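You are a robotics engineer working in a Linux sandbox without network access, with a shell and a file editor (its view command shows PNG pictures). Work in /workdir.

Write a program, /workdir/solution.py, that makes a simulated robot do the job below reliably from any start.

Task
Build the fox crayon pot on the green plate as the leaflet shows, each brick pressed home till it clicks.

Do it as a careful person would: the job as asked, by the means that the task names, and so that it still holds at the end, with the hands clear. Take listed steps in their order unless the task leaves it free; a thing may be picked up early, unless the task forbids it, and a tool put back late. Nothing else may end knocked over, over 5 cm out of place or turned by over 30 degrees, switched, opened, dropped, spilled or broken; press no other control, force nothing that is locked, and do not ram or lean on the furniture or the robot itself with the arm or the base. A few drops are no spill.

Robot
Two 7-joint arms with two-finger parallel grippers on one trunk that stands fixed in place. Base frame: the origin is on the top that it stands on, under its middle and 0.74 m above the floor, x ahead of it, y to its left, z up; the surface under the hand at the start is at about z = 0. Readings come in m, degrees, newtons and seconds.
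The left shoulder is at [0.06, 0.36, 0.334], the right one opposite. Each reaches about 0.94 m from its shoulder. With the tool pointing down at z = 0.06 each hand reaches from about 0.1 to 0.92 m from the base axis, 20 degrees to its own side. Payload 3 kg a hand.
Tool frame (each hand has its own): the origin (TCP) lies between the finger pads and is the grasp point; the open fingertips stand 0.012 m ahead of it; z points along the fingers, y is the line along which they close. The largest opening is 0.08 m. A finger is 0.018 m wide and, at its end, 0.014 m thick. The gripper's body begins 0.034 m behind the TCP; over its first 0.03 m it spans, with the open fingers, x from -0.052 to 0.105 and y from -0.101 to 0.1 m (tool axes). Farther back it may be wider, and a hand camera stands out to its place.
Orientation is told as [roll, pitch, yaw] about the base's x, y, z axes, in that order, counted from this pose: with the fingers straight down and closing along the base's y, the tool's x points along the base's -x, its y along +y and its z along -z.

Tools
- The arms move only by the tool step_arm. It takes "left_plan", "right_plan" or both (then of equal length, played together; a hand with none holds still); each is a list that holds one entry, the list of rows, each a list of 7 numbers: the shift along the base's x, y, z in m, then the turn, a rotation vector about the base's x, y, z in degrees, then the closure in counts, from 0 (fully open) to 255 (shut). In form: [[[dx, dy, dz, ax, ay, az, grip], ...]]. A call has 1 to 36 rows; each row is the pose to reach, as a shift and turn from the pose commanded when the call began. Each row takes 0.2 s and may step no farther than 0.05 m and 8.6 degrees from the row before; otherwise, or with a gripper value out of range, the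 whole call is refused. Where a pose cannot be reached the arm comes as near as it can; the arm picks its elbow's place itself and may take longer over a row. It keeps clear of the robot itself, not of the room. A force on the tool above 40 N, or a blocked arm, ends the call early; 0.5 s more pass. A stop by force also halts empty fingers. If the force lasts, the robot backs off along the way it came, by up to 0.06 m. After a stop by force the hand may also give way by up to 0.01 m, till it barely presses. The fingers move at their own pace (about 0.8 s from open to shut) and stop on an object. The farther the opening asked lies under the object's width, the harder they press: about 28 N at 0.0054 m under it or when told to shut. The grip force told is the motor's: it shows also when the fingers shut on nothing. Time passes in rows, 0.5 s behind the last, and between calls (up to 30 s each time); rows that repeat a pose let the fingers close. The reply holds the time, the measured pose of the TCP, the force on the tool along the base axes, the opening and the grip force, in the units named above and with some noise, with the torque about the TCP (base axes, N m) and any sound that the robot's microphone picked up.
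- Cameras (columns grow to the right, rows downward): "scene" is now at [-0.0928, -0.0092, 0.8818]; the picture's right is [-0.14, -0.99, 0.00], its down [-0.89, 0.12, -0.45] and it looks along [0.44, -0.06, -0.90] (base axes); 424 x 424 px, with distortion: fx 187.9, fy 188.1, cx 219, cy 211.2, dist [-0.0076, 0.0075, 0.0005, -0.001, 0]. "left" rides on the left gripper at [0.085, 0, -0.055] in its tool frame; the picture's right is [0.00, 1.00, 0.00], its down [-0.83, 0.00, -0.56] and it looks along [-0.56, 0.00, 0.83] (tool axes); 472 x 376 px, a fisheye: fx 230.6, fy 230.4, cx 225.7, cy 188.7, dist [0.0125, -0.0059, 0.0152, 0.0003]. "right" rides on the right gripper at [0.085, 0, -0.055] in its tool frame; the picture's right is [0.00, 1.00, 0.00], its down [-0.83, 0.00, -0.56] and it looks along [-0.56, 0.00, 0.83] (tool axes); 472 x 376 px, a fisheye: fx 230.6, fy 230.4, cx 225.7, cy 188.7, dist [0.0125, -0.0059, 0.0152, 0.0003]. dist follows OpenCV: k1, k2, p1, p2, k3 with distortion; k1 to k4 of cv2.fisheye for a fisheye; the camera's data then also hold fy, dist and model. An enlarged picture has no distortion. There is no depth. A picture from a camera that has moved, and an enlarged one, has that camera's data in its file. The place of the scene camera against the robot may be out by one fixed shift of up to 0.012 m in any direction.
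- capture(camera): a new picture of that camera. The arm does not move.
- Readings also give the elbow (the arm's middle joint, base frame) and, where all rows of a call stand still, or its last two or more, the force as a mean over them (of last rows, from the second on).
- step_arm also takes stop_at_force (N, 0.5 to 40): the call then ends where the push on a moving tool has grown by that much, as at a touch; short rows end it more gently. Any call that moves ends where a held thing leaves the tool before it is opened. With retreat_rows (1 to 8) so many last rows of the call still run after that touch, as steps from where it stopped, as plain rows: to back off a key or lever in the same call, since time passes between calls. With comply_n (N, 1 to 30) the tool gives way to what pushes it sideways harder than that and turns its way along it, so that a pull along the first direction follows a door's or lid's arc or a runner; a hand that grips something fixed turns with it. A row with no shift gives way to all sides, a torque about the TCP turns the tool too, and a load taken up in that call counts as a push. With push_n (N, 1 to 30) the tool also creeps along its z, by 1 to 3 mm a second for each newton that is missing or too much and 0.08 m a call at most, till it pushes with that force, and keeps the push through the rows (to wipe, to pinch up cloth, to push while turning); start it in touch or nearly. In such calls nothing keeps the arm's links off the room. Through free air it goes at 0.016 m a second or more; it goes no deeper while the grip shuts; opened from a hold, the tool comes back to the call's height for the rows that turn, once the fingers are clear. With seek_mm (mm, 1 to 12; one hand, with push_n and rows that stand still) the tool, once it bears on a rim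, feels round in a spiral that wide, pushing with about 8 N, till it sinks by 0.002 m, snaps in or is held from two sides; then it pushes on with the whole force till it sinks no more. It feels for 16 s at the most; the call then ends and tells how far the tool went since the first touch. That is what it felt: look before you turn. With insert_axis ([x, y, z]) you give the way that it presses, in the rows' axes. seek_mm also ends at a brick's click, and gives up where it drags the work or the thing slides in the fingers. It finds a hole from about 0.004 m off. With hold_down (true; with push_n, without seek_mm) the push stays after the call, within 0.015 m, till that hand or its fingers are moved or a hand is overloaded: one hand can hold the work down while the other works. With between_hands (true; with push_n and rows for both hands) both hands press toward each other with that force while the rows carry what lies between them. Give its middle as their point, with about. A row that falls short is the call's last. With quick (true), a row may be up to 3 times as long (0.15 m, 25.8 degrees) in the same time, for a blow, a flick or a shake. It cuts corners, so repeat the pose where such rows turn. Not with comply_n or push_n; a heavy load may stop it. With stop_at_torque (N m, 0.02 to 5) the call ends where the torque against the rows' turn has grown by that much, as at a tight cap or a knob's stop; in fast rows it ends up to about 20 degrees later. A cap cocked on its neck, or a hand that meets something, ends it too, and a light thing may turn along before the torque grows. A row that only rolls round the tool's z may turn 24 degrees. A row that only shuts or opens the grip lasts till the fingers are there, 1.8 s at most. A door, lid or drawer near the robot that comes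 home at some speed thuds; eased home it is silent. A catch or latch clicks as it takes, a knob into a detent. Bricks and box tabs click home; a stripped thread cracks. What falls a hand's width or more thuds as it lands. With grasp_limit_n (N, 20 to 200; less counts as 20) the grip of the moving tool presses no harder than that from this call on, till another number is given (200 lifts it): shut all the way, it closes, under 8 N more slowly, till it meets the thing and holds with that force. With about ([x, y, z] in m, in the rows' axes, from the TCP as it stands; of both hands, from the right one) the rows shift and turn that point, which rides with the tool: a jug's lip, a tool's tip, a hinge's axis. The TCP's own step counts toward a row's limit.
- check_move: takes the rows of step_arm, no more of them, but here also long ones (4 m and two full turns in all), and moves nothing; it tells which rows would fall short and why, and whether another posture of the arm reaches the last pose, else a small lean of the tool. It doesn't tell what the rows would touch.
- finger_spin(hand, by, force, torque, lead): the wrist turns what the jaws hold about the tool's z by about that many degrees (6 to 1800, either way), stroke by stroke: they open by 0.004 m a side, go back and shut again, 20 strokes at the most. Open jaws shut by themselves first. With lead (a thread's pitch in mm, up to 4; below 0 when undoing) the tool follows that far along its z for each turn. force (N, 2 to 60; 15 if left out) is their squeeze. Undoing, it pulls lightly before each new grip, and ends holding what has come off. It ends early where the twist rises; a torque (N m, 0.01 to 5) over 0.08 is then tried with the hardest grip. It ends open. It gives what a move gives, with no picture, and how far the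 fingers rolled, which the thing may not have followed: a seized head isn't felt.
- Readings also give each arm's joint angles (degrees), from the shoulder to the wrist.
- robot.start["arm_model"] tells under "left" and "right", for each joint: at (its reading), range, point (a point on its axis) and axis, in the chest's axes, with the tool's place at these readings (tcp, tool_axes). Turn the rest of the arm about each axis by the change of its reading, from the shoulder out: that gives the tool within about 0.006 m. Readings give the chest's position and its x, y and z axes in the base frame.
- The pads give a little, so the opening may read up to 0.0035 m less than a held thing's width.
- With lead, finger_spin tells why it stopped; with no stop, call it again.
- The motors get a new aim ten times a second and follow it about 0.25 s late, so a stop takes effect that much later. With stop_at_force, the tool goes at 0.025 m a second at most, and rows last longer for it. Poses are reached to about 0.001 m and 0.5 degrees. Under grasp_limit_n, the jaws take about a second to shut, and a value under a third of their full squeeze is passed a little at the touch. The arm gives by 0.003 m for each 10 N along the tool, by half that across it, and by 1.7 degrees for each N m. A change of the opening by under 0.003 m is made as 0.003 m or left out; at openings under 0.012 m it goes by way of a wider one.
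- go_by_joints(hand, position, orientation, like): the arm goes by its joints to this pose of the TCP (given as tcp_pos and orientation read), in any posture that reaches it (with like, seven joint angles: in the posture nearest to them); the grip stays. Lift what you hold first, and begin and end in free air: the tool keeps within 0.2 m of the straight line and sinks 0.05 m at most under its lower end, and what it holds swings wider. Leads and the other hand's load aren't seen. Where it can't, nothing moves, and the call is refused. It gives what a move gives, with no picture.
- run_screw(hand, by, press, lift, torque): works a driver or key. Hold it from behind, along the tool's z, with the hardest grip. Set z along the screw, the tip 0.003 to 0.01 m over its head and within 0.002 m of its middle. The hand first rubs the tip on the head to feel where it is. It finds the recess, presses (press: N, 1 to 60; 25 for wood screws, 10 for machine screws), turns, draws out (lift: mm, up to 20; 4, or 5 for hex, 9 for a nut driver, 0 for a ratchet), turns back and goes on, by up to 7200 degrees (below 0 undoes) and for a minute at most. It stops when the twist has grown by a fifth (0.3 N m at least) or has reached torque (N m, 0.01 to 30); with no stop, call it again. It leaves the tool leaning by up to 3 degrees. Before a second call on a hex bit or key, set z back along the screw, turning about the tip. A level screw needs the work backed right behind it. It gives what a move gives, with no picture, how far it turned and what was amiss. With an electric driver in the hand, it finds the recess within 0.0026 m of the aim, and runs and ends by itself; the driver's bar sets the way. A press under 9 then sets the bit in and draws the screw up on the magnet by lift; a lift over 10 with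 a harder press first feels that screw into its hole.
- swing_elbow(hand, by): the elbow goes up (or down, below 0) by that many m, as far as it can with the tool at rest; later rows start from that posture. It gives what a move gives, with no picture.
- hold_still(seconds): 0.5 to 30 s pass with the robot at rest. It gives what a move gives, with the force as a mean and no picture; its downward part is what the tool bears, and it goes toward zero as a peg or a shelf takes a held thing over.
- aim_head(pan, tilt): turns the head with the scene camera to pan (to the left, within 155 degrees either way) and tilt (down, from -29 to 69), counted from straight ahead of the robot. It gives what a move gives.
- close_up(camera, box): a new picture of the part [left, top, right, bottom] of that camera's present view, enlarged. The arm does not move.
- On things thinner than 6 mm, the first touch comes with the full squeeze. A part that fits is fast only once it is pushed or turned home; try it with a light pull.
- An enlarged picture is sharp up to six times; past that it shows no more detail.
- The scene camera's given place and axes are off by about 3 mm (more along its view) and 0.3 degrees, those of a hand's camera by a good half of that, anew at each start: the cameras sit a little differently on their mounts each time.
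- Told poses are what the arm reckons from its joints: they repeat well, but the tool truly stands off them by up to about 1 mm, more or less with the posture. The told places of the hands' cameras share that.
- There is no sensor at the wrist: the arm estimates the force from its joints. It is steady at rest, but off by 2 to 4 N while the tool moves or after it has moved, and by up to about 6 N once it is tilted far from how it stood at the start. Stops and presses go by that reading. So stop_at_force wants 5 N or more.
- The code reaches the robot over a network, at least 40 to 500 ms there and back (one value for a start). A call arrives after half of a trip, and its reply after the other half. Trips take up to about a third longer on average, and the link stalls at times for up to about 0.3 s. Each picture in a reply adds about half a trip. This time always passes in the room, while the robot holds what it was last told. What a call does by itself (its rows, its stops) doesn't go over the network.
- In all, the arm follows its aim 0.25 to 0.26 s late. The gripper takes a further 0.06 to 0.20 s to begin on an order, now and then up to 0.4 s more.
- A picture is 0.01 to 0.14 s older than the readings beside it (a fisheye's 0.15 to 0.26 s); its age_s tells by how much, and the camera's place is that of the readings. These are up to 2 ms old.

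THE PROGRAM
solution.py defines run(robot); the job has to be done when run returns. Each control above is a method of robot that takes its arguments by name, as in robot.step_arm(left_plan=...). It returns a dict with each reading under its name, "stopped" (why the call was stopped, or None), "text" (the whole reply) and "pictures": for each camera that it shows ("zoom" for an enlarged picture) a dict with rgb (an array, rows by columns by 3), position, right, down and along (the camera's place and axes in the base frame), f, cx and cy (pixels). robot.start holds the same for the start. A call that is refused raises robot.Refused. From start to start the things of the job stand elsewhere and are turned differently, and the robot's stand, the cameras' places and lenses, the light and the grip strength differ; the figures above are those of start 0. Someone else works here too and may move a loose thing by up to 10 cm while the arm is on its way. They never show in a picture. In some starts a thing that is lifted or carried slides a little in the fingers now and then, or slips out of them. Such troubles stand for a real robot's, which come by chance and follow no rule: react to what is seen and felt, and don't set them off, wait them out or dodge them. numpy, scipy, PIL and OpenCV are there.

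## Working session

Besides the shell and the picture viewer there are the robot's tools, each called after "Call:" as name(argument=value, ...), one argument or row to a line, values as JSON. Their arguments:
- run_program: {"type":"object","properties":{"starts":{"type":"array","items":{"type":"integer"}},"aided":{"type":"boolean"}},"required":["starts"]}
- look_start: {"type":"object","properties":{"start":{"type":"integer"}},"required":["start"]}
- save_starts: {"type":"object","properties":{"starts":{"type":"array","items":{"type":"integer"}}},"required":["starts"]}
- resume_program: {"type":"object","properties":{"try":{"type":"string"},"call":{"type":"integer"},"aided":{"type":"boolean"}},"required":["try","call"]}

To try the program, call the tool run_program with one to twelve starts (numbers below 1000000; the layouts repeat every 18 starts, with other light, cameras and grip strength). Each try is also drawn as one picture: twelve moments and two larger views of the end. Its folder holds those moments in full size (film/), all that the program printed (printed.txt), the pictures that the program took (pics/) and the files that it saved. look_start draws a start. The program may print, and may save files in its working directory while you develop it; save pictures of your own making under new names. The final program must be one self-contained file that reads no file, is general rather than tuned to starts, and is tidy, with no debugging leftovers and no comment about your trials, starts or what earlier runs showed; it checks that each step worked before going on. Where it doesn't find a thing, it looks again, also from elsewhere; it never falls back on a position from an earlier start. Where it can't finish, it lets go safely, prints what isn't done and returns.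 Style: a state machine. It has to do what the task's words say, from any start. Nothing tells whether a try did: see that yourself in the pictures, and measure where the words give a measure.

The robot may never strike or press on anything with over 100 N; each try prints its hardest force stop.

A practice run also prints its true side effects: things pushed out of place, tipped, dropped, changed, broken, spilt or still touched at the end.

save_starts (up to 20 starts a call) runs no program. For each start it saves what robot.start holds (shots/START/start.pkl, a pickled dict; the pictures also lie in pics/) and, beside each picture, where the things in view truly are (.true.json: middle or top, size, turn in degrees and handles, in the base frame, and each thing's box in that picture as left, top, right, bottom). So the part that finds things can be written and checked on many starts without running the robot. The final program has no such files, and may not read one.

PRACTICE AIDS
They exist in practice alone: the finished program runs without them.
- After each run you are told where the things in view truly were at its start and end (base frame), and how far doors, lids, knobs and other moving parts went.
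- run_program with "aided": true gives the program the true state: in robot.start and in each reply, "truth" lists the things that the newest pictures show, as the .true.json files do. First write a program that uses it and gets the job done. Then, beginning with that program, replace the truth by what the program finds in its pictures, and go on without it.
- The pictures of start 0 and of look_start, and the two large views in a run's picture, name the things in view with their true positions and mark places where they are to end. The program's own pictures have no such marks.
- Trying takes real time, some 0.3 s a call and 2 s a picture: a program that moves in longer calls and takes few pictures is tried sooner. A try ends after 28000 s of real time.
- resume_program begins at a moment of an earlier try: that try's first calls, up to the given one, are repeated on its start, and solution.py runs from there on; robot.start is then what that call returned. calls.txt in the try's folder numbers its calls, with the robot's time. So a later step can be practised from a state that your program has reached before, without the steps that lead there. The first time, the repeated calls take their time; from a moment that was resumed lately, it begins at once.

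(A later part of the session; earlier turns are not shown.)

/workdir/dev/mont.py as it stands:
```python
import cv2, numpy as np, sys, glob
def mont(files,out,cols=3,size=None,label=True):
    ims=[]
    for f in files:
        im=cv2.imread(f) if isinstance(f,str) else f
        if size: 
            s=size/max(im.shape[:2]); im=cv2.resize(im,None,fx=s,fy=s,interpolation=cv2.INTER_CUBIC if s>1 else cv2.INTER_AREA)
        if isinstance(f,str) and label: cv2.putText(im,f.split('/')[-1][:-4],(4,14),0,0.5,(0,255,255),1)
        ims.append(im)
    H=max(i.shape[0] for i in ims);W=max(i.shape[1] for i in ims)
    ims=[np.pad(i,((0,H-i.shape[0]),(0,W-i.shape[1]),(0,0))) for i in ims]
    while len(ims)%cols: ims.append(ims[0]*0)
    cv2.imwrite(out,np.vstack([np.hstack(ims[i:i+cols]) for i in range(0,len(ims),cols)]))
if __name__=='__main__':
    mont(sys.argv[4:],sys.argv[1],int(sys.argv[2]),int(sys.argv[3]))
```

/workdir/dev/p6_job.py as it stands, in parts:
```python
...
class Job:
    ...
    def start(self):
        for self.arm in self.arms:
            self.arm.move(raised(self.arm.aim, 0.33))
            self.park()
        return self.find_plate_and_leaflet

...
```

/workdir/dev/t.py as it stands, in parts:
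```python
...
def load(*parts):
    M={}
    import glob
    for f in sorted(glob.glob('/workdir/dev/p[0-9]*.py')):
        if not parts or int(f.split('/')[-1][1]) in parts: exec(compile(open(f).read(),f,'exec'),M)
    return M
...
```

```bash
cd /workdir/dev && cat p5_plan.py xlib.py mk.sh
```

```text
# ---------------------------------------------------------------- planning holds

ENTERED = 0.003
APPROACH = 0.036
RELEASE_GAP = 0.0025


class Hold:
    """A way to hold a brick: the tool's pose in the brick's axes and the width between the pads."""

    def __init__(self, tip, yaw, lean, width, cost, builds):
        tip = np.array(tip) + 0.009 * abs(np.sin(np.radians(lean))) * UP
        self.tool = tool_pose(tip, yaw, lean) @ pose((0, 0, -FINGERTIP))
        self.width, self.cost, self.builds = width, cost, builds


@cache
def holds(kind):
    """The holds for a kind of brick. Those that only serve to move it about are not marked as building."""
    found = []
    leans = ((0, 0), (15, 1.5), (-15, 2.5), (25, 2), (-25, 5), (34, 3), (-32, 6), (43, 4))
    for yaw, (lean, lean_cost) in product(range(0, 360, 45 if kind == "round" else 90), leans):
        along = rotation([0, 0, yaw])[:, 0]
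        lengthwise = yaw % 180 == 90
        width = 2 * SHAPES[kind].half[0 if lengthwise else 1]
        if kind == "slope":
            spots = [] if lengthwise else [np.array([x, 0, 0]) for x in (-0.005, -0.01)]
        else:
            offsets = (0, 0.0045) if kind == "round" else (0, 0.013, 0.022) if kind == "long" and not lengthwise else (0, 0.007)
            spots = [along * offset for offset in sorted({*offsets, *-np.array(offsets)})]
        for spot in spots:
            cost = lean_cost + 100 * np.linalg.norm(spot) + (2 if width > 3 * PITCH else 0)
            found.append(Hold(spot + (BRICK_H - 0.011) * UP, yaw, lean, width, cost, abs(lean) <= 15))
            found.append(Hold(spot + (BRICK_H - 0.006) * UP, yaw, lean, width, cost + 2, False))
            if yaw % 90 and not lean:
                found.append(Hold(spot + (BRICK_H - 0.0007) * UP, yaw, lean, width, cost + 2, True))
        on_studs = (BRICK_H + 0.0007) * UP
        if kind == "slope" and lengthwise and not lean:
            found.append(Hold(on_studs - [PITCH / 2, 0, 0], yaw, lean, 2 * STUD_R, 7, False))
        if (kind == "square" or kind == "long" and not lengthwise) and not lean:
            found.append(Hold(on_studs, yaw, lean, PITCH + 2 * STUD_R, 7, False))
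    return sorted(found, key=lambda hold: hold.cost)


def room(tool, closed, opened, points):
    """How far the nearest of the points is from the hand, whose parts count as reaching back without end."""
    local = apply(np.linalg.inv(tool), points)
    local = local[(np.abs(local[:, :2]) < 0.125).all(1) & (local[:, 2] < 0.03)]
    least = 0.018
    for low, high in finger_boxes(closed, opened) + HAND_BODY + [HAND_CAMERA]:
        near = local[local[:, 2] < high[2] + least]
        sideways = np.maximum(low[:2] - near[:, :2], near[:, :2] - high[:2]).max(1)
        least = np.maximum(sideways, near[:, 2] - high[2]).min(initial=least)
    return least


def above_ground(tool, opening, ground):
    """Whether the fingertips clear the ground at the brick, and the rest of the hand the mats."""
    fingers = corners_of(finger_boxes(opening, opening))
    return apply(tool, fingers)[:, 2].min() > ground + 0.002 and apply(tool, HAND_CORNERS)[:, 2].min() > MAT_H + 0.004


def strain(arm, tool):
    """What a pose costs the arm: more towards the ends of its reach and its wrist's range, and endless past them."""
    stretch, winding = arm.stretch(tool), abs(arm.winding(tool))
    bases = arm.shoulder[:2] * [[1, 1], [1, -1]]
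    hand_to_base = np.linalg.norm(apply(tool, HAND_CORNERS)[:, None, :2] - bases, axis=2).min()
    wrist_to_other = np.linalg.norm(apply(tool, (0, 0, -0.25))[:2] - bases[1])
    if not 0.178 < stretch < 0.68 or winding > 145 or hand_to_base < 0.107 or wrist_to_other < 0.22:
        return np.inf
    return (60 * max(0.0, 0.225 - stretch) + 15 * max(0.0, stretch - 0.55) + 20 * max(0.0, 0.3 - wrist_to_other)
            + 120 * max(0.0, 0.125 - hand_to_base) + max(0.0, winding - 100) / 25 + winding / 400)


def side_step(index):
    """The level shift (plate's axes) that keeps a brick clear of its neighbours on its way down."""
    slot = MODEL[index]
    shift = np.zeros(3)
    for other in MODEL[:index]:
        between = slot.frame[:3, 3] - other.frame[:3, 3]
        sizes = sum(np.abs(each.frame[:2, :2]) @ SHAPES[each.kind].half for each in (slot, other))
        gaps = np.abs(between[:2]) - sizes
        if abs(between[2]) < 0.001 and gaps.max() < 0.002:
            shift[:2] += np.sign(between[:2]) * (gaps > -0.002)
    return 0.0013 * np.sign(shift)


class Plan:
    """Which arm takes which brick how, and whether it goes on to the model or is only set down elsewhere."""

    def __init__(self, arm, brick, hold, opening, builds):
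        self.arm, self.brick, self.hold, self.opening, self.builds = arm, brick, hold, opening, builds

    @property
    def tool(self):
        return self.brick.frame @ self.hold.tool

    def is_like(self, other):
        return (self.arm is other.arm and np.linalg.norm((self.tool - other.tool)[:3, 3]) < 0.009
                and np.linalg.norm(turn_between(self.tool, other.tool)) < 7)


class Scene:
    """What is known of the table: the work on the plate, the leaflet and the loose bricks."""

    def __init__(self):
        self.work = self.leaflet = None
        self.count = 0
        self.bricks = []
        self.flat_spots = []
        self.middle_y = None

    @property
    def slot(self):
        return MODEL[self.count]

    @property
    def shape(self):
        return work_shape(self.count)

    @property
    def top(self):
        return self.shape.studs[:, 2].max() + STUD_H

    def suits(self, brick):
        return (brick.colour, brick.kind) == (self.slot.colour, self.slot.kind)

    def obstacles(self, place, without=()):
        """Points on everything within a hand's breadth of the place."""
        points = np.vstack([apply(self.work, self.shape.skin), self.leaflet.skin]
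                           + [apply(brick.frame, brick.shape.skin) for brick in self.bricks if brick not in without])
        return points[np.linalg.norm(points[:, :2] - place[:2], axis=1) < 0.2]

    def aloft(self, arm, tool, height):
        """The nearest pose at this height in which the hand can turn freely."""
        tool = arm.unfolded(raised(tool, height))
        return self.leaflet.backed_off(tool) if self.leaflet else tool

    def route(self, arm, target, height):
        """Poses that take the hand up, across at this height and down to the target."""
        poses = []
        for end in (arm.aim, target):
            high = self.aloft(arm, end, height)
            straight = np.linalg.norm(high[:2, 3] - end[:2, 3]) < 0.001
            poses.append([high] if straight else [raised(end, min(height, 0.062)), high])
        return poses[0] + poses[1][::-1] + [target]

    def pick_room(self, tool, hold, opening, points):
        """The least room of the hand on its way down to a brick."""
        upright = tool[2, 2] < -0.995
        return min(room(moved(tool, lift * UP), hold.width, opening, points) for lift in ((0,) if upright else (0, 0.012, 0.024)))

    def pick_opening(self, brick, hold, points):
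        """The widest opening that has room, with what its narrowness costs, or None."""
        tool = brick.frame @ hold.tool
        ground = apply(brick.frame, brick.shape.body_edges[:, :3])[:, 2].min()
        for gap, least, cost in ((0.008, 0.005, 0), (0.006, 0.004, 0.4), (0.0045, 0.003, 1), (0.003, 0.0015, 2.5)):
            opening = min(hold.width + 2 * gap, FULL_OPENING)
            if above_ground(tool, opening, ground) and self.pick_room(tool, hold, opening, points) > least:
                return opening, cost
        return None

    def seating(self, arm, tool_in_brick, width, least, without=()):
        """(cost, slot's pose on the plate, whether the hand has room to press) for the best way round, or None."""
        points = self.obstacles(apply(self.work, self.slot.frame[:3, 3]), without)
        ways = []
        for turn in SYMMETRY[self.slot.kind]:
            seat = self.slot.frame @ pose(yaw=turn)
            tool = self.work @ seat @ tool_in_brick
            cost = strain(arm, tool)
            for lift, extra in ((0.0, 0), (ENTERED - 0.0005, 4)):
                if cost < np.inf and room(moved(tool, lift * UP), width, width + 2 * RELEASE_GAP, points) > least:
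                    ways.append((cost + extra, seat, lift == 0))
                    break
        return min(ways, key=lambda way: way[0], default=None)

    def plans(self, arms, bricks, builds, surcharge):
        """Plans with room for the hand, the cheapest first."""
        queue, seatings = [], {}
        for brick, arm in product(bricks, arms):
            extra = surcharge(arm, brick) + 3 * np.linalg.norm(brick.middle - self.work[:3, 3])
            for hold in holds(brick.kind):
                cost = hold.cost + extra + strain(arm, brick.frame @ hold.tool)
                if cost < np.inf and (hold.builds or not builds):
                    queue.append((cost, arm, brick, hold))
        points = {brick: self.obstacles(brick.middle, [brick]) for brick in bricks}
        ready = []
        for cost, arm, brick, hold in sorted(queue, key=lambda entry: entry[0]):
            while ready and ready[0][0] <= cost:
                yield ready.pop(0)[1]
            if builds and (arm, hold) not in seatings:
                seatings[arm, hold] = self.seating(arm, hold.tool, hold.width, 0.0013, bricks)
            seating = seatings[arm, hold] if builds else (0,)
            opening = seating and self.pick_opening(brick, hold, points[brick])
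            if opening:
                ready.append((cost + seating[0] + opening[1], Plan(arm, brick, hold, opening[0], builds)))
                ready.sort(key=lambda entry: entry[0])
        yield from (plan for _, plan in ready)

    def free_spots(self, arm, brick, tool_in_brick, width):
        """Tool poses that set the held brick down in the open, the best first."""
        others = [other.middle for other in self.bricks if other is not brick]
        grid = [np.array([x, y, MAT_H]) for x in np.arange(0.16, 0.45, 0.02) for y in np.arange(-0.45, 0.46, 0.02)]
        ranked = []
        for index, place in enumerate(self.flat_spots + grid):
            from_work = place[:2] - self.work[:2, 3]
            nearest = np.linalg.norm(np.array(others + [[9, 9, 9]])[:, :2] - place[:2], axis=1).min()
            reach, heading = arm.bearing(place)
            if (nearest < 0.07 or np.linalg.norm(from_work) < 0.125 or not 0.31 < reach < 0.68
                    or self.leaflet.covers(place + [0.09, 0, 0])):
                continue
            flat = index < len(self.flat_spots) or abs(from_work[1]) < 0.045
            cost = (2 * (not flat) + 40 * max(0.0, 0.11 - nearest) + 30 * max(0.0, 0.18 - np.linalg.norm(from_work))
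                    + 6 * np.linalg.norm(place - arm.aim[:3, 3]) + 3 * (np.linalg.norm(place - brick.middle) < 0.04))
            ranked.append((cost, place, heading))
        for _, place, heading in sorted(ranked, key=lambda entry: entry[0])[:40]:
            points = self.obstacles(place, [brick])
            for yaw in (0, heading, 90 * np.sign(heading), 180):
                tool = pose(place + 0.001 * UP, yaw - tool_yaw(tool_in_brick)) @ tool_in_brick
                if strain(arm, tool) < 2 and room(tool, width, width + 0.012, points) > 0.004:
                    yield tool
                    break
import time
LOG=open('log.txt','w'); T0=time.time(); NPIC=[0]; ELB={'left':0.4,'right':0.4}
def log(*a): print(*a,file=LOG,flush=True)
def ps(T): return '(%.2f %.2f %.2f) y%.2f t(%.2f %.2f)'%(*(T[:3,3]*1000),yaw_of(T),np.degrees(np.arcsin(T[0,2])),np.degrees(np.arcsin(T[1,2])))
def st(a,r):
    miss=np.linalg.norm(a.pose[:3,3]-a.aim[:3,3])*1000
    f=a.reading('force'); e=a.reading('elbow')[1]*a.sign
    if e>ELB[a.side]+0.02: ELB[a.side]=e; log('      elbow',a.side,a.reading('elbow'),a.reading('tcp_pos'))
    if r['stopped'] or r.get('heard') or miss>2.5 or np.linalg.norm(f)>7:
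        log('      ',r['clock'],a.side,a.reading('tcp_pos'),'miss %.1f'%miss,'F',f,'w',a.opening,r.get('heard') or '',(r['stopped'] or '')[:150],a.reading('joint angles') if miss>5 else '')
def save(name,view,items,pts=None,s=1.5):
    im=cv2.resize(np.clip(view.rgb[:,:,::-1]*1.2,0,255).astype(np.uint8),None,fx=s,fy=s,interpolation=cv2.INTER_CUBIC)
    P=[apply(T,seen_edges(view,shape,T,5000)[0][:,:3]) for shape,T in items]+([pts] if pts is not None else [])
    for k,q in enumerate(P):
        for p in view.project(q):
            cv2.circle(im,tuple(np.rint(((p+0.5)*s-0.5)*16).astype(int).tolist()),10,(255,0,255) if k!=1 else (255,255,0),-1,cv2.LINE_AA,4)
    NPIC[0]+=1; cv2.imwrite('%03d_%s.jpg'%(NPIC[0],name),im); log('      pic %03d'%NPIC[0]) if 0 else None
#!/bin/bash
# mk.sh [exp.py] : all parts + xlib (+ experiment);  mk.sh final : tidy program
cd /workdir/dev
if [ "$1" = final ]; then cat p[1-9]_*.py | grep -v '#DBG$' > ../solution.py; else cat p[1-9]_*.py xlib.py $1 > ../solution.py; fi
python3 -m py_compile ../solution.py && wc -l ../solution.py
```

```bash
cd /workdir/dev && cat p6_job.py
```

```text
# ---------------------------------------------------------------- the job

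class Job:
    """The state machine: each state is a method that returns the next one, or None at the end."""

    def __init__(self, robot):
        readings = dict(robot.start)
        self.arms = [Arm(robot, side, readings) for side in ("left", "right")]
        self.scene = Scene()
        self.tries = Counter()
        self.fresh = []
        self.plan = self.held = self.seat = None
        self.barred = []
        self.trouble = ""

    # ---- moving and looking

    def may_try(self, what, most):
        """Counts a try at something for the present brick; False once there were too many."""
        self.tries[self.scene.count, what] += 1
        if self.tries[self.scene.count, what] > most:
            self.trouble = f"{what} failed {most} times"
            return False
        return True

    def go(self, target, height=0.0):
        return self.arm.move(*self.scene.route(self.arm, target, max(height, self.scene.top + 0.03, 0.1)))

    def park(self):
        """Takes the hand out of the other's way, but no farther out than the mats reach."""
        middle, sign = self.scene.middle_y, self.arm.sign
        y = 0.4 * sign if middle is None else np.clip(middle + 0.53 * sign, -0.55, 0.55)
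        self.go(tool_pose((0.38, y, 0.4), 0), 0.2)

    def use(self, arm):
        if arm is not self.arm:
            self.park()
            self.arm = arm

    def nearer_arm(self, place):
        return self.arms[0] if place[1] > 0 else self.arms[1]

    def look_down_on(self, place, height, radius):
        """A picture of a place from about straight above."""
        reach, heading = self.arm.bearing(place)
        ahead = np.interp(reach, (0.2, 0.36, 0.6, 0.8), (0.07, 0.03, 0.03, -0.06))
        spot = apply(pose((*place[:2], height), heading), (ahead, 0, 0))
        self.go(self.scene.aloft(self.arm, tool_pose(spot, heading, np.interp(reach, (0.2, 0.36), (35, 0))), height), height)
        return self.arm.look_at(place, radius)

    def find_work(self, view):
        """Finds the plate, with what stands on it, anywhere in the picture."""
        rough = find_plate(view)
        if rough is None:
            return False
        scene = self.scene
        wanted = -90 if scene.work is None else yaw_of(scene.work)
        rough = pose(rough[:3, 3], wanted + wrap(yaw_of(rough) - wanted, 90))
        fits = [locate(view, scene.shape, moved(rough, turn=(0, 0, quarter)), 0.03, (-5, -2.5, 0, 2.5, 5), enough=0)
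                for quarter in ((0, 90, 180, 270) if scene.count else (0,))]
        frame, score = locate(view, scene.shape, max(fits, key=lambda pair: pair[1])[0], 0.004, enough=0.7)
        log("find_work", ps(frame), [round(f[1], 2) for f in fits]); save("work", view, [(scene.shape, frame)])  #DBG
        if score > 0.5:
            scene.work = frame
        return score > 0.5

    def note_bricks(self, view, centre, reach):
        """Brings the loose bricks round a place up to date from a picture; returns those that it shows."""
        scene = self.scene
        shadow = cv2.convexHull(view.project(apply(scene.work, scene.shape.body_edges[:, :3])).astype(np.float32))

        def open_to_view(points):
            pixels = view.project(points)
            clear = np.array([cv2.pointPolygonTest(shadow, tuple(pixel), False) < 0 for pixel in pixels], bool)
            return clear & view.inside(pixels, 8) & ~scene.leaflet.covers(points) & ~behind_solids(points, view.eye, view.screens)

        def near(brick):
            return np.abs(brick.middle[:2] - centre[:2]).max() < reach

        found = [brick for brick in find_bricks(view, open_to_view) if near(brick)]
        for known in [brick for brick in scene.bricks if near(brick)]:
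            same = next((brick for brick in found if overlap(brick, known)), None) or fit_brick(view, known.kind, known.frame)
            if same.kind == known.kind and same.score > 0.55:
                same.shares += known.shares
                found.append(same)
            if same in found or open_to_view(apply(known.frame, known.shape.studs)).all():
                scene.bricks.remove(known)
        found = best_apart(found)
        scene.bricks = best_apart(scene.bricks + found)
        return [brick for brick in found if brick in scene.bricks]

    def holding(self):
        return abs(self.arm.opening - (self.plan.hold.width - 0.001)) < 0.003

    def measure(self, guess, held):
        """Finds the brick near a guessed pose and the work in one picture: the brick's pose or None, and whether the work showed."""
        scene, shape = self.scene, self.plan.brick.shape
        target = apply(scene.work, scene.slot.frame[:3, 3])
        middle = apply(guess, BRICK_H / 2 * UP)
        view = self.arm.look_at((middle + target) / 2, 0.052 + 0.35 * np.linalg.norm(middle - target))
        hand = view.screens
        view.screens = hand + scene.shape.solids_at(scene.work)
        frame, score = locate(view, shape, guess, 0.003, enough=0.8)
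        if score < 0.7 and held:
            across = self.arm.pose[:3, 1]
            slid = [locate(view, shape, moved(guess, -drop * UP, turn * across), 0.008, slack=LOOSE, enough=0)
                    for drop, turn in product((0, 0.004), (0, -8, 8, -18, 18))]
            frame, score = locate(view, shape, max(slid + [(frame, score)], key=lambda pair: pair[1])[0], 0.002, slack=LOOSE)
        view.screens = hand + shape.solids_at(frame) + [
            moved_planes(frame, box_planes(stud - [0.004, 0.004, 0], stud + 0.004)) for stud in shape.studs]
        work, work_score = locate(view, scene.shape, scene.work, 0.005, enough=0.7)
        log("   measure %.2f %.2f" % (score, work_score), "rel", ps(np.linalg.inv(work @ self.seat) @ frame), "held", ps(np.linalg.inv(self.arm.pose @ pose(turn=TOOL_DOWN)) @ frame), "work", ps(work))  #DBG
        save("m%02d" % scene.count, view, [(scene.shape, work), (shape, frame)])  #DBG
        if work_score > 0.55:
            scene.work = work
        if score > 0.6 and held:
            self.held = np.linalg.inv(self.arm.pose) @ frame
        return frame if score > 0.6 else None, work_score > 0.55

    def offset(self, frame):
        """How far a brick is off its seat: sideways, upward (both m) and in angle (degrees)."""
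        error = np.linalg.inv(self.scene.work @ self.seat) @ frame
        return np.hypot(*error[:2, 3]), error[2, 3], np.linalg.norm(turn_between(pose(), error))

    def on_studs(self, frame):
        sideways, upward, angle = self.offset(frame)
        return sideways < 0.0015 and upward < STUD_H - 0.0004 and angle < 3.5

    def over_seat(self, lift, aside=False):
        """The tool's pose that holds the brick so far over its seat."""
        shift = lift * UP + (side_step(self.scene.count) if aside else 0)
        return self.scene.work @ pose(shift) @ self.seat @ np.linalg.inv(self.held)

    def hover(self):
        return self.over_seat(max(self.scene.top + 0.01, 0.042) - self.seat[2, 3], aside=True)

    def clicked(self):
        """Whether the brick has clicked, and nothing has popped off since."""
        return self.arm.snaps[-1:] == ["click"]

    def push_home(self, home):
        """Presses down past the tool's pose at which the brick is home, harder if need be, and eases off to a light push."""
        for depth in (0.0065, 0.0095):
            depths = (0.2 * depth, 0.5 * depth, 0.8 * depth, depth, depth, depth, 0.0042, 0.002, 0.002)
            self.arm.step(self.arm.path(self.arm.aim, [home], 0.004)[:-1] + [moved(home, -each * UP) for each in depths])
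            if self.clicked():
                return

    def let_go(self, gap):
        """Opens the fingers a little and draws them straight up."""
        self.arm.set_fingers(min(self.plan.hold.width + 2 * gap, FULL_OPENING))
        self.held = None
        self.arm.move(moved(self.arm.aim, 0.03 * UP), pace=0.01)

    # ---- states: getting to know the table

    def start(self):
        for self.arm in self.arms:
            self.arm.move(raised(self.arm.aim, 0.33))
            self.park()
        return self.find_plate_and_leaflet

    def find_plate_and_leaflet(self):
        scene = self.scene
        for y in (0.05, -0.1, 0.2):
            self.use(self.arms[int(y < 0)])
            self.go(tool_pose((0.38, y, 0.3), 0), 0.3)
            rough = find_plate(self.arm.look_at(np.array([0.34, y, 0]), 0.26))
            if rough is not None and self.find_work(self.arm.look_at(rough[:3, 3], 0.12)):
                break
        else:
            self.trouble = "the green plate was not found"
            return self.give_up
        scene.middle_y = scene.work[1, 3]
        for x in (0.38, 0.33, 0.43):
            self.go(tool_pose((x, scene.work[1, 3], 0.34), 0), 0.3)
            view = self.arm.look_at(scene.work[:3, 3] + [0.14, 0, 0], 0.36)
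            scene.leaflet = find_leaflet(view, scene.work)
            if scene.leaflet:
                log("leaflet", ps(scene.leaflet.frame), scene.leaflet.half_width); save("leaflet", view, [], scene.leaflet.skin[:120])  #DBG
                return self.calibrate
        self.trouble = "the leaflet was not found"
        return self.give_up

    def calibrate(self):
        """Seen from different sides the plate must stay put and lie on the table: that tells how each camera sits."""
        scene = self.scene
        for arm in self.arms:
            self.use(arm)
            rates, places = [], []
            for yaw in (0, -150 * arm.sign):
                tool = tool_pose((*scene.work[:2, 3], 0.11), yaw) @ pose((-0.02, 0, 0))
                self.go(scene.aloft(arm, tool, 0.11))
                frame, score = locate(arm.look_at(scene.work[:3, 3], 0.085), scene.shape, scene.work, 0.007, (-2, 0, 2))
                log("calibrate", arm.side, ps(frame), score)  #DBG
                if score < 0.6:
                    return self.find_plate_and_leaflet if self.may_try("looking at the plate", 4) else self.give_up
                rates.append(np.c_[arm.pose[:3, :3], np.eye(3)[:, :2]])
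                places.append(frame[:3, 3])
            solution = np.linalg.lstsq(np.vstack(rates), np.concatenate(places), rcond=None)[0]
            if np.abs(solution[:3]).max() < 0.006:
                arm.mount_error += solution[:3]
                scene.work = pose((*solution[3:], 0), yaw_of(frame))
            log("mount", np.round(solution * 1000, 2))  #DBG
        return self.survey

    def survey(self):
        """Goes over the whole table for the loose bricks, from a little elsewhere each time."""
        scene = self.scene
        if not self.may_try("finding the brick", 3):
            return self.give_up
        again = self.tries[scene.count, "finding the brick"] - 1
        for side in (-0.14, -0.42, 0.14, 0.42):
            y = scene.middle_y + side + (0, 0.07, -0.07)[again]
            self.use(self.arms[int(side < 0)])
            self.go(tool_pose((0.36, y, 0.3 - 0.03 * again), 0, 20), 0.24)
            for x, shift in product((0.16, 0.3, 0.44), (-0.07, 0.07)):
                centre = np.array([x, y + shift, BRICK_H])
                self.note_bricks(self.arm.look_at(centre, 0.118), centre, 0.078)
        log("survey", sorted(Counter(b.colour + b.kind for b in scene.bricks).items()))  #DBG
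        for b in scene.bricks: log("   ", b.colour, b.kind, ps(b.frame), "%.2f" % b.score, np.round(b.shares, 2).tolist())  #DBG
        return self.choose

    # ---- states: fetching a brick

    def choose(self):
        """Picks the brick to fetch: one that can go straight on, else one to set down where it can, else one in the way."""
        scene = self.scene
        if scene.count == len(MODEL):
            return self.finish
        suitable = [brick for brick in scene.bricks if scene.suits(brick)]
        if not suitable:
            return self.survey
        places = np.array([brick.middle for brick in suitable])
        in_the_way = [brick for brick in scene.bricks if brick not in suitable
                      and np.linalg.norm(places - brick.middle, axis=1).min() < 0.11]

        def surcharge(arm, brick):
            return 0.5 * (arm is not self.arm) + 0.5 * (brick not in self.fresh) + 40 * np.linalg.norm(places - brick.middle, axis=1).min()

        for bricks, builds in ((suitable, True), (suitable, False), (in_the_way, False)):
            for _, plan in zip(range(60), scene.plans(self.arms, bricks, builds, surcharge)):
                if any(map(plan.is_like, self.barred)):
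                    continue
                self.plan = plan
                self.use(plan.arm)
                if plan.brick not in self.fresh:
                    return self.inspect
                above = moved(plan.tool, APPROACH * UP)
                if plan.arm.reaches(*scene.route(plan.arm, above, 0.1), plan.tool):
                    return self.grasp
                self.barred.append(plan)
        self.barred = []
        self.trouble = "no hand can get at the brick"
        return self.survey

    def inspect(self):
        """Looks at the chosen brick and its neighbours, as they may have been moved."""
        if not self.may_try("looking at the brick", 30):
            return self.give_up
        brick = self.plan.brick
        view = self.look_down_on(brick.middle, 0.16, 0.115)
        self.fresh += self.note_bricks(view, brick.middle, 0.075)
        if brick in self.scene.bricks:
            self.scene.bricks.remove(brick)
        log("inspect", [(b.colour, b.kind, ps(b.frame), round(b.score, 2)) for b in self.fresh if overlap(b, brick)]); save("i%02d" % self.scene.count, view, [(b.shape, b.frame) for b in self.scene.bricks])  #DBG
        return self.choose

    def grasp(self):
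        if not self.may_try("gripping the brick", 14):
            return self.give_up
        arm, plan, brick = self.arm, self.plan, self.plan.brick
        self.fresh = []
        log("grasp", arm.side, "builds" if plan.builds else "MOVES", brick.colour, brick.kind, "hold", ps(plan.hold.tool @ pose(turn=TOOL_DOWN)), "w %.1f open %.1f" % (plan.hold.width * 1e3, plan.opening * 1e3), "stretch %.3f wind %.0f" % (arm.stretch(plan.tool), arm.winding(plan.tool)))  #DBG
        arm.aim_fingers(plan.opening)
        if not self.go(moved(plan.tool, APPROACH * UP)):
            self.barred.append(plan)
            return self.choose
        if (arm.pose @ arm.camera)[2, 3] > brick.middle[2] + 0.06:
            view = arm.look_at(brick.middle, 0.05)
            view.screens += [planes for other in self.scene.bricks if other is not brick
                             and np.linalg.norm(other.middle - brick.middle) < 0.1 for planes in other.shape.solids_at(other.frame)]
            frame, score = locate(view, brick.shape, brick.frame, 0.004, (-4, 0, 4), LOOSE)
            log("   close", ps(frame), "%.2f" % score, np.round((frame - brick.frame)[:3, 3] * 1000, 1)); save("g%02d" % self.scene.count, view, [(brick.shape, frame)])  #DBG
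            if score < 0.6:
                return self.choose
            brick.frame = frame
        if tilt_of(brick.frame) < 2.5:
            brick.frame = pose(brick.frame[:3, 3], yaw_of(brick.frame))
        if arm.reaches(plan.tool) and arm.move(moved(plan.tool, (APPROACH - 0.006) * UP), plan.tool, pace=0.01, stop_at_force=12):
            arm.set_fingers(0)
            if self.holding():
                self.held = np.linalg.inv(plan.hold.tool)
                self.scene.bricks.remove(brick)
                if tilt_of(brick.frame) == 0 and brick.frame[2, 3] < MAT_H + 0.003:
                    self.scene.flat_spots.append(np.array([*brick.frame[:2, 3], MAT_H]))
                return self.carry if plan.builds else self.set_down
            arm.set_fingers(plan.opening)
        self.barred.append(plan)
        arm.move(raised(arm.aim, plan.tool[2, 3] + APPROACH), pace=0.02)
        return self.choose

    def set_down(self):
        """Puts the held brick down upright in the open, to be taken again from there."""
        arm, scene, brick = self.arm, self.scene, self.plan.brick
        height = max(scene.top + 0.012, 0.042) + np.linalg.inv(self.held)[2, 3]
        for spot in scene.free_spots(arm, brick, np.linalg.inv(self.held), self.plan.hold.width):
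            route = scene.route(arm, moved(spot, APPROACH * UP), height)
            if arm.reaches(*route, spot):
                break
        else:
            self.trouble = "there is no free place to put a brick down"
            return self.give_up
        log("set_down", ps(spot @ self.held))  #DBG
        arm.move(*route)
        if not self.holding():
            return self.look_for_lost
        arm.move(spot, pace=0.01, stop_at_force=10)
        brick.frame = arm.pose @ self.held
        self.let_go(0.006)
        scene.bricks.append(brick)
        return self.choose

    def look_for_lost(self):
        """The brick has left the fingers: it is sought round that place first."""
        place = self.arm.pose[:3, 3] * [1, 1, 0] + BRICK_H * UP
        log("LOST", place)  #DBG
        self.held = None
        self.arm.move(moved(self.arm.aim, 0.03 * UP))
        self.arm.set_fingers(FULL_OPENING)
        view = self.look_down_on(place, 0.22, 0.14)
        save("lost", view, [])  #DBG
        self.fresh += self.note_bricks(view, place, 0.1)
        return self.choose

    # ---- states: building

    def carry(self):
        """Takes the brick to just over the work, and sees there how it sits in the fingers and where the work is."""
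        arm, scene = self.arm, self.scene
        if not self.may_try("carrying the brick to the plate", 20):
            return self.give_up
        way = scene.seating(arm, np.linalg.inv(self.held), self.plan.hold.width, 0.0003)
        if way is None:
            return self.set_down
        self.seat = way[1]
        hover = self.hover()
        arrived = arm.move(*scene.route(arm, hover, hover[2, 3]))
        if not self.holding():
            return self.look_for_lost
        frame, work_shows = self.measure(arm.pose @ self.held, held=True)
        if not work_shows:
            return self.look_for_work
        if frame is None or not arrived:
            return self.set_down
        way = scene.seating(arm, np.linalg.inv(self.held), self.plan.hold.width, 0.0003)
        return self.enter if way is not None and np.allclose(way[1], self.seat) else self.carry

    def look_for_work(self):
        """The plate is not where it was: it is sought from higher up."""
        place = self.scene.work[:3, 3]
        for shift in ((0, 0, 0), (0, 0.06, 0), (-0.05, -0.06, 0)):
            rough = find_plate(self.look_down_on(place + shift, 0.26, 0.22))
            if rough is not None and self.find_work(self.look_down_on(rough[:3, 3], 0.22, 0.11)):
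                return self.carry if self.held is not None else self.choose
        self.trouble = "the plate was not found again"
        return self.give_up

    def enter(self):
        """Lowers the brick to just over its studs, aims anew and sets it on them."""
        arm = self.arm
        if not self.may_try("setting the brick on its studs", 16):
            return self.give_up
        arm.snaps.clear()
        low = self.over_seat(STUD_H + 0.0035, aside=True)
        if not arm.move(raised(low, arm.aim[2, 3] - 0.003), low, pace=0.005, stop_at_force=12) or not self.holding():
            return self.back_off
        frame, work_shows = self.measure(arm.pose @ self.held, held=True)
        if frame is None or not work_shows:
            return self.back_off
        arm.step([self.over_seat(lift) for lift in (0.0075, 0.0075, 0.0052, 0.0029, 0.0005, 0.0005, 0.0005)])
        if self.clicked():
            return self.press
        if not self.holding():
            return self.back_off
        frame, work_shows = self.measure(arm.pose @ self.held, held=True)
        return self.press if frame is not None and work_shows and self.on_studs(frame) else self.back_off

    def back_off(self):
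        """Lifts the brick off the work. Should the work come along, the brick sits on its studs after all."""
        arm, scene = self.arm, self.scene
        log("   BACK OFF")  #DBG
        if not self.holding():
            return self.look_for_lost
        low, work = arm.pose, scene.work
        arm.move(moved(low, 0.008 * UP), pace=0.003)
        scene.work = moved(work, 0.004 * UP)
        frame, work_shows = self.measure(arm.pose @ self.held, held=True)
        hangs = frame is not None and work_shows and self.offset(frame)[0] < 0.0015 and self.offset(frame)[1] < STUD_H + 0.001
        scene.work = work
        if hangs:
            arm.move(low, pace=0.003)
            self.measure(arm.pose @ self.held, held=True)
            return self.press
        arm.move(raised(arm.aim, self.hover()[2, 3]), pace=0.01)
        return self.carry if self.holding() else self.look_for_lost

    def press(self):
        """Presses the brick home while it is held, if the fingers have room for that, and lets it go."""
        arm = self.arm
        way = self.scene.seating(arm, np.linalg.inv(self.held), self.plan.hold.width, 0.0003)
        if way is not None and way[2] and not self.clicked():
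            self.push_home(self.over_seat(0))
        self.let_go(RELEASE_GAP)
        return self.verify

    def verify(self):
        """The brick must have clicked and lie flush on its seat."""
        scene = self.scene
        clicked = self.clicked()
        frame, work_shows = self.measure(scene.work @ self.seat @ pose((0 if clicked else ENTERED) * UP), held=False)
        if frame is None or not work_shows:
            log("   UNSEEN")  #DBG
            if not clicked:
                return self.look_for_lost
        else:
            sideways, upward, angle = self.offset(frame)
            if sideways > 0.002:
                self.plan.brick.frame = frame
                scene.bricks.append(self.plan.brick)
                return self.choose
            flush = upward < 0.0008 and angle < 2
            if not flush or not (clicked or self.tries[scene.count, "pressing the brick home"] > 1):
                return self.tamp
        log("DONE", scene.slot.name, "clicked" if clicked else "SILENT", self.arm.readings["clock"])  #DBG
        scene.count += 1
        self.barred = []
        return self.choose

    def tamp(self):
        """Presses the brick home with the shut fingertips on its studs."""
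        arm, scene = self.arm, self.scene
        if not self.may_try("pressing the brick home", 5):
            return self.give_up
        seat = scene.work @ self.seat
        spot = apply(seat, self.plan.brick.shape.studs.mean(0) * [0.5, 1, 1] + (STUD_H + FINGERTIP) * UP)
        home = tool_pose(spot, tool_yaw(arm.aim))
        arm.aim_fingers(0)
        arm.move(raised(home, arm.aim[2, 3] + 0.004))
        arm.move(moved(home, (ENTERED + 0.003) * UP), pace=0.01)
        arm.snaps.clear()
        self.push_home(home)
        arm.move(moved(home, 0.012 * UP), pace=0.01)
        arm.aim_fingers(0.05)
        arm.move(moved(home, 0.02 * UP))
        return self.verify

    # ---- states: ending

    def finish(self):
        scene = self.scene
        view = self.look_down_on(scene.work[:3, 3] + 0.04 * UP, 0.22, 0.11)
        if not self.find_work(view):
            print("Not sure: the finished pot could not be made out in the last look.")
        self.park()
        print("The fox crayon pot is built.")

    def give_up(self):
        """Puts down what is held, takes the hands clear and tells what is left undone."""
        print(f"Stopped, as {self.trouble}. Not done:", "; ".join(slot.name for slot in MODEL[self.scene.count:]))
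        self.park()


def run(robot):
    state = Job(robot).start
    while state:
        log(">", state.__name__, "%.0fs" % (time.time() - T0))  #DBG
        state = state()
```

```bash
cd /workdir && ls runs | tail -20; cat dev/an.sh; python3 - <<'E'
import pickle,glob
f=sorted(glob.glob('shots/*/start.pkl'))[0]
s=pickle.load(open(f,'rb'))
print(f); print(s['arm_model'])
for f in sorted(glob.glob('shots/*/start.pkl'))[:8]:
    s=pickle.load(open(f,'rb')); print(f,s['left_joint angles'],s['right_joint angles'],s['left_tcp_pos'],s['right_tcp_pos'])
E
cat runs/018_start19/log.txt | tail -40 | cut -c1-220
```

```text
007_start4
008_start4
009_start4
010_start4
011_start4
012_start4
013_start4
014_start4
015_start4
016_start4
017_start0
017_start1
017_start2
017_start4
018_start19
018_start20
018_start3
018_start5
018_start6
018_start7
#!/bin/bash
# an.sh run... : anomalies only
for r in "$@"; do echo "== $r"; grep -nE 'elbow|stopped|LOST|UNSEEN|SILENT|BACK OFF|thud|pop|check |^survey|^inspect \[\]|MOVES|find_work|miss [0-9]{2}|miss [5-9]' $r/log.txt | sed -E 's/  +/ /g; s/\(the readings.*//; s/ hand would fall short//; s/the force on the tool/force/' | cut -c1-${W:-170} | head -${N:-40}; done
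shots/0/start.pkl
{'left': {'at': [22.93, -6.49, 6.64, 140.13, 1.06, 46.27, 28.92], 'range': [[-164.0, 164.0], [-99.0, 99.0], [-164.0, 164.0], [6.0, 174.0], [-164.0, 164.0], [-33.0, 179.0], [-209.0, 119.0]], 'point': [[0.06, 0.36, 0.0], [0.06, 0.36, 0.0], [0.0271, 0.3739, 0.314], [0.0984, 0.3334, 0.3233], [0.3909, 0.1708, 0.1177], [0.3909, 0.1708, 0.1177], [0.4681, 0.1283, 0.0108]], 'axis': [[0.0, 0.0, -1.0], [0.3897, 0.921, 0.0], [0.104, -0.044, -0.9936], [0.4928, 0.87, 0.0131], [-0.6337, 0.3486, 0.6906], [0.4817, 0.8763, -0.0004], [-0.0006, 0.0007, 1.0]], 'slides': [False, False, False, False, False, False, False], 'tcp': [0.4681, 0.1282, -0.0892], 'tool_axes': [[-1.0, -0.0021, -0.0006], [-0.0021, 1.0, -0.0007], [0.0006, -0.0007, -1.0]]}, 'right': {'at': [4.86, -21.28, 10.87, 139.21, 4.46, 61.76, 12.9], 'range': [[-164.0, 164.0], [-99.0, 99.0], [-164.0, 164.0], [6.0, 174.0], [-164.0, 164.0], [-33.0, 179.0], [-209.0, 119.0]], 'point': [[0.06, -0.36, 0.0], [0.06, -0.36, 0.0], [-0.0543, -0.3697, 0.2945], [0.0196, -0.3478, 0.3239], [0.3859, -0.2574, 0.2149], [0.3859, -0.2574, 0.2149], [0.4718, -0.2377, 0.108]], 'axis': [[0.0, 0.0, 1.0], [-0.0847, 0.9964, 0.0], [-0.3617, -0.0308, 0.9318], [-0.2583, 0.9636, -0.0684], [0.8591, 0.1967, -0.4726], [-0.2231, 0.9748, 0.0001], [0.0007, 0.0002, -1.0]], 'slides': [False, False, False, False, False, False, False], 'tcp': [0.4719, -0.2377, 0.008], 'tool_axes': [[-1.0, 0.0001, -0.0007], [0.0001, 1.0, 0.0002], [0.0007, 0.0002, -1.0]]}}
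shots/0/start.pkl [22.9, -6.5, 6.6, 140.1, 1.1, 46.3, 28.9] [4.9, -21.3, 10.9, 139.2, 4.5, 61.8, 12.9] [0.4681, 0.1283, 0.2448] [0.4719, -0.2374, 0.3419]
shots/1/start.pkl [9.4, -12.2, 4.9, 140.8, 1.3, 51.4, 13.4] [8.4, 6.8, 5.1, 123.2, -0.8, 50.0, 14.0] [0.4993, 0.2472, 0.2783] [0.5992, -0.2305, 0.2472]
shots/2/start.pkl [5.5, -7.2, 4.6, 136.5, 0.7, 50.6, 9.6] [10.4, -6.3, 4.7, 132.7, 0.6, 53.6, 14.7] [0.5322, 0.2753, 0.2708] [0.5362, -0.2311, 0.288]
shots/3/start.pkl [-18.2, -19.9, 0.6, 144.1, 0.3, 55.9, -17.9] [33.2, 17.0, 5.8, 102.5, -2.0, 60.7, 39.8] [0.4621, 0.4876, 0.3046] [0.5562, 0.0344, 0.2882]
shots/4/start.pkl [14.6, 17.9, 3.7, 99.8, -1.3, 62.3, 18.8] [4.2, -8.1, 5.4, 141.0, 0.9, 47.1, 8.9] [0.6707, 0.1625, 0.2968] [0.5164, -0.2828, 0.2508]
shots/5/start.pkl [21.3, 3.2, 5.0, 124.5, -0.3, 52.3, 26.4] [1.9, 3.4, -0.9, 124.3, 0.0, 52.2, 1.0] [0.5464, 0.1203, 0.2686] [0.6034, -0.3505, 0.2682]
shots/6/start.pkl [-8.1, -12.2, 0.0, 134.1, 0.0, 58.0, -8.1] [22.3, 25.2, 4.3, 81.8, -2.0, 73.0, 26.8] [0.5272, 0.4263, 0.3205] [0.6803, -0.0618, 0.3447]
shots/7/start.pkl [13.8, 3.7, 5.4, 120.3, -0.3, 56.1, 19.4] [15.8, -9.2, 5.6, 144.2, 1.3, 44.9, 20.4] [0.584, 0.1791, 0.2909] [0.4783, -0.1959, 0.2386]
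> choose 790s
> survey 790s
survey [('blueround', 1), ('brownslope', 2), ('whiteround', 1)]
    white round (417.67 -268.82 4.23) y49.03 t(-0.62 -0.71) 0.89 [[0.0, 0.0, 0.0, 0.0, 0.99], [0.0, 0.0, 0.0, 0.0, 0.97], [0.0, 0.0, 0.0, 0.0, 0.99], [0.0, 0.0, 0.0, 0.0, 0.94], [0.0, 0.0, 0.0, 0.0, 0.99]]
    blue round (209.40 366.06 3.91) y74.67 t(-13.56 -4.43) 0.84 [[0.0, 0.98, 0.28, 0.0, 0.0], [0.0, 0.89, 0.01, 0.0, 0.35], [0.0, 0.97, 0.45, 0.0, 0.0], [0.0, 0.97, 0.37, 0.0, 0.0]]
    brown slope (221.22 212.35 2.82) y89.50 t(0.58 -1.39) 0.80 [[0.0, 0.0, 0.14, 1.0, 0.01], [0.0, 0.0, 0.3, 0.99, 0.0], [0.0, 0.0, 0.09, 0.95, 0.01], [0.0, 0.0, 0.25, 0.98, 0.01], [0.0, 0.0, 0.03, 0.81, 0.14]]
    brown slope (451.83 293.67 7.88) y68.50 t(-1.19 -2.17) 0.80 [[0.0, 0.0, 0.24, 0.97, 0.0], [0.0, 0.0, 0.21, 0.98, 0.01], [0.0, 0.0, 0.09, 0.98, 0.0], [0.0, 0.0, 0.22, 0.97, 0.0]]
> choose 819s
> inspect 820s
       626.0 right [0.2084, 0.2963, 0.1699] miss 38.8 F [-2.4, 0.0, 0.4] w 0.0438   [43.2, 39.8, 40.6, 96.4, -30.3, 55.5, 19.8]
inspect [('blue', 'round', '(211.74 366.62 4.16) y74.63 t(-14.37 -4.88)', np.float64(0.79))]
> choose 825s
   check right (216.13 361.50 28.82) y-12.30 t(-16.48 13.06) 5 right hand would fall short: row 1, 2, 3, 4, 5 (row 1: the arm would meet the other arm; short by 0.031 m and 30.0 degrees; another posture of the arm reache
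> survey 826s
       627.5 right [0.2087, 0.2967, 0.1865] miss 378.9 F [-0.3, -0.2, -0.5] w 0.0438   [42.8, 38.4, 41.3, 96.0, -29.2, 57.0, 19.2]
       629.6 right [0.2085, 0.2967, 0.1862] miss 641.0 F [-0.3, -0.2, -0.5] w 0.0438   [42.8, 38.5, 41.3, 96.0, -29.2, 57.0, 19.2]
       631.6 right [0.2085, 0.2967, 0.1862] miss 843.0 F [-0.3, -0.2, -0.5] w 0.0438   [42.8, 38.5, 41.3, 96.0, -29.2, 57.0, 19.2]
survey [('brownslope', 2), ('whiteround', 1)]
    white round (417.67 -268.82 4.23) y49.03 t(-0.62 -0.71) 0.89 [[0.0, 0.0, 0.0, 0.0, 0.99], [0.0, 0.0, 0.0, 0.0, 0.97], [0.0, 0.0, 0.0, 0.0, 0.99], [0.0, 0.0, 0.0, 0.0, 0.94], [0.0, 0.0, 0.0, 0.0, 0.99]]
    brown slope (221.59 211.31 3.11) y90.65 t(0.14 -0.77) 0.82 [[0.0, 0.0, 0.23, 1.0, 0.0], [0.0, 0.0, 0.14, 1.0, 0.01], [0.0, 0.0, 0.3, 0.99, 0.0], [0.0, 0.0, 0.09, 0.95, 0.01], [0.0, 0.0, 0.25, 0.98, 0.01], [0.0, 0.0, 
    brown slope (452.05 293.65 7.47) y68.00 t(-1.16 -1.19) 0.81 [[0.0, 0.0, 0.22, 0.99, 0.0], [0.0, 0.0, 0.24, 0.97, 0.0], [0.0, 0.0, 0.21, 0.98, 0.01], [0.0, 0.0, 0.09, 0.98, 0.0], [0.0, 0.0, 0.22, 0.97, 0.0]]
> choose 850s
> survey 850s
       642.5 right [0.2083, 0.2968, 0.1869] miss 503.6 F [-0.4, 0.3, 0.6] w 0.0438   [42.8, 38.4, 41.3, 95.9, -29.2, 57.1, 19.2]
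       644.5 right [0.2083, 0.2968, 0.1868] miss 774.1 F [-0.4, 0.3, 0.6] w 0.0438   [42.8, 38.4, 41.3, 95.9, -29.2, 57.1, 19.2]
       646.3 right [0.2083, 0.2968, 0.1868] miss 842.9 F [-0.5, 0.3, 0.6] w 0.0438   [42.8, 38.4, 41.3, 95.9, -29.2, 57.1, 19.2]
survey [('blueround', 1), ('brownslope', 2), ('whiteround', 1)]
    white round (417.67 -268.82 4.23) y49.03 t(-0.62 -0.71) 0.89 [[0.0, 0.0, 0.0, 0.0, 0.99], [0.0, 0.0, 0.0, 0.0, 0.97], [0.0, 0.0, 0.0, 0.0, 0.99], [0.0, 0.0, 0.0, 0.0, 0.94], [0.0, 0.0, 0.0, 0.0, 0.99]]
    blue round (209.42 366.17 4.00) y74.91 t(-13.84 -4.68) 0.83 [[0.0, 0.99, 0.37, 0.0, 0.0]]
    brown slope (454.35 292.31 1.62) y68.01 t(0.15 -0.24) 0.85 [[0.0, 0.0, 0.18, 1.0, 0.0], [0.0, 0.0, 0.22, 0.99, 0.0], [0.0, 0.0, 0.24, 0.97, 0.0], [0.0, 0.0, 0.21, 0.98, 0.01], [0.0, 0.0, 0.09, 0.98, 0.0], [0.0, 0.0, 
    brown slope (222.24 212.20 6.57) y90.69 t(0.53 -1.87) 0.78 [[0.0, 0.0, 0.31, 1.0, 0.0], [0.0, 0.0, 0.33, 1.0, 0.0], [0.0, 0.0, 0.23, 1.0, 0.0], [0.0, 0.0, 0.14, 1.0, 0.01], [0.0, 0.0, 0.3, 0.99, 0.0], [0.0, 0.0, 0.09
> choose 877s
> inspect 879s
       659.3 right [0.2074, 0.3036, 0.1818] miss 37.2 F [-1.7, -1.9, -1.0] w 0.0438   [43.9, 39.9, 40.8, 94.2, -29.7, 57.4, 18.7]
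inspect [('blue', 'round', '(211.74 366.62 4.16) y74.63 t(-14.37 -4.88)', np.float64(0.79)), ('blue', 'round', '(210.01 367.13 4.12) y74.82 t(-14.23 -4.90)', np.float64(0.77))]
> choose 880s
   check right (214.46 362.03 28.78) y-12.12 t(-16.65 12.97) 5 right hand would fall short: row 1, 2, 3, 4, 5 (row 1: the arm would meet the other arm; short by 0.034 m and 31.0 degrees; another posture of the arm reache
> survey 881s
> give_up 881s
       660.7 right [0.2068, 0.3036, 0.1843] miss 850.3 F [-1.6, -1.2, -0.5] w 0.0438   [43.8, 39.6, 40.9, 94.3, -29.6, 57.5, 18.7]
```

```bash
cd /workdir && ls shots; ls shots/0 shots/0/pics; python3 - <<'E'
import json,glob,numpy as np
for d in sorted(glob.glob('shots/*'),key=lambda s:int(s.split('/')[1]))[:8]:
    f=glob.glob(d+'/pics/*scene*.true.json')
    t=json.load(open(f[0]))
    if d.endswith('/0'): print(str(t)[:600])
    things=t if isinstance(t,list) else t.get('things',t)
    out=[]
    for o in things:
        p=o.get('middle') or o.get('top')
        if p is None: continue
        dl=np.hypot(p[0]-0.06,p[1]-0.36); dr=np.hypot(p[0]-0.06,p[1]+0.36)
        out.append((round(min(dl,dr),3),round(p[0],2),round(p[1],2)))
    print(d,len(out),sorted(out)[:4])
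E
grep -n "DONE\|grasp \|check" runs/018_start19/log.txt | tail -22 | cut -c1-250
```

```text
0
1
2
3
4
5
6
7
shots/0:
pics
start.pkl

shots/0/pics:
000_left.json
000_left.png
000_left.true.json
000_right.json
000_right.png
000_right.true.json
000_scene.json
000_scene.png
000_scene.true.json
{'time_s': 0.0, 'things': [{'name': 'green base plate', 'centre': [0.398, -0.04, 0.005], 'size': [0.128, 0.128, 0.011], 'yaw': -22.0, 'tilt': 0, 'foot_top_z': [0.0, 0.011], 'box': [197, 190, 226, 215]}, {'name': 'white two-by-four brick', 'centre': [0.319, -0.213, 0.018], 'size': [0.064, 0.032, 0.023], 'yaw': 89.0, 'tilt': 0, 'foot_top_z': [0.006, 0.029], 'box': [241, 206, 254, 215]}, {'name': 'white two-by-two brick', 'centre': [0.454, -0.401, 0.018], 'size': [0.032, 0.032, 0.023], 'yaw': -50.0, 'tilt': 0, 'foot_top_z': [0.006, 0.029], 'box': [271, 181, 280, 189]}, {'name': 'white two-by-two 
shots/0 0 []
shots/1 0 []
shots/2 0 []
shots/3 0 []
shots/4 0 []
shots/5 0 []
shots/6 0 []
shots/7 0 []
265:   check left (277.78 417.22 27.88) y5.86 t(-14.50 -1.35) 7 left hand would fall short: row 6, 7 (row 6: the arm would meet the robot's body; short by 0.019 m and 0.0 degrees; another posture of the arm reaches the last pose)
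266:   check left (286.74 418.13 27.95) y5.86 t(-14.50 -1.35) 7 left hand would fall short: row 6 (row 6: the arm would meet the robot's body; short by 0.009 m and 0.0 degrees; another posture of the arm reaches the last pose)
267:> grasp 588s
268:grasp left MOVES orange long hold (5.07 0.00 22.88) y0.00 t(25.00 0.00) w 31.7 open 43.7 stretch 0.234 wind 36
276:> grasp 609s
277:grasp left builds orange long hold (0.00 0.00 20.20) y0.00 t(0.00 0.00) w 31.7 open 47.7 stretch 0.259 wind 63
288:DONE step 8: orange long brick at studs (3, 7) clicked 474.7
293:> grasp 646s
294:grasp left builds orange square hold (3.11 0.00 22.12) y0.00 t(15.00 0.00) w 31.7 open 47.7 stretch 0.190 wind 111
306:DONE step 8: orange square brick at studs (2, 5) clicked 506.2
312:> grasp 689s
313:grasp left builds orange square hold (3.11 -0.00 22.12) y180.00 t(15.00 -0.00) w 31.7 open 47.7 stretch 0.673 wind -46
325:DONE step 9: orange square brick at studs (4, 3) clicked 533.6
330:> grasp 728s
331:grasp left builds blue round hold (-3.18 -3.18 30.50) y45.00 t(0.00 0.00) w 31.7 open 47.7 stretch 0.379 wind -127
343:DONE step 10: blue round brick at studs (2, 3) clicked 568.4
349:   check right (215.87 361.48 28.80) y-12.27 t(-16.55 13.12) 5 right hand would fall short: row 1, 2, 3, 4, 5 (row 1: the arm would meet the other arm; short by 0.032 m and 31.0 degrees; another posture of the arm reaches the last po
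351:   check left (278.50 303.11 27.97) y-178.14 t(-24.56 -0.44) 5 left hand would fall short: row 2, 3, 4, 5 (row 2: the arm would meet the other arm; short by 0.067 m and 4.0 degrees; no clear posture reaches the last pose from here; i
352:> grasp 772s
353:grasp right MOVES brown slope hold (-10.00 0.00 20.20) y0.00 t(0.00 0.00) w 31.7 open 47.7 stretch 0.617 wind 65
369:   check right (216.13 361.50 28.82) y-12.30 t(-16.48 13.06) 5 right hand would fall short: row 1, 2, 3, 4, 5 (row 1: the arm would meet the other arm; short by 0.031 m and 30.0 degrees; another posture of the arm reaches the last po
393:   check right (214.46 362.03 28.78) y-12.12 t(-16.65 12.97) 5 right hand would fall short: row 1, 2, 3, 4, 5 (row 1: the arm would meet the other arm; short by 0.034 m and 31.0 degrees; another posture of the arm reaches the last po
```

```bash
cd /workdir && ls runs/018_start19 | grep -v jpg; ls runs/018_start19/film; python3 dev/mont.py /tmp/m.png 2 640 runs/018_start19/film/* 2>&1 | tail -1; ls runs/018_start19/*.png
```

```text
calls.txt
film
film.png
log.txt
pics
printed.txt
solution.py
00_0s.png
01_26s.png
02_52s.png
03_90s.png
04_121s.png
05_155s.png
06_196s.png
07_247s.png
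08_309s.png
09_434s.png
10_539s.png
11_661s.png
runs/018_start19/film.png
```

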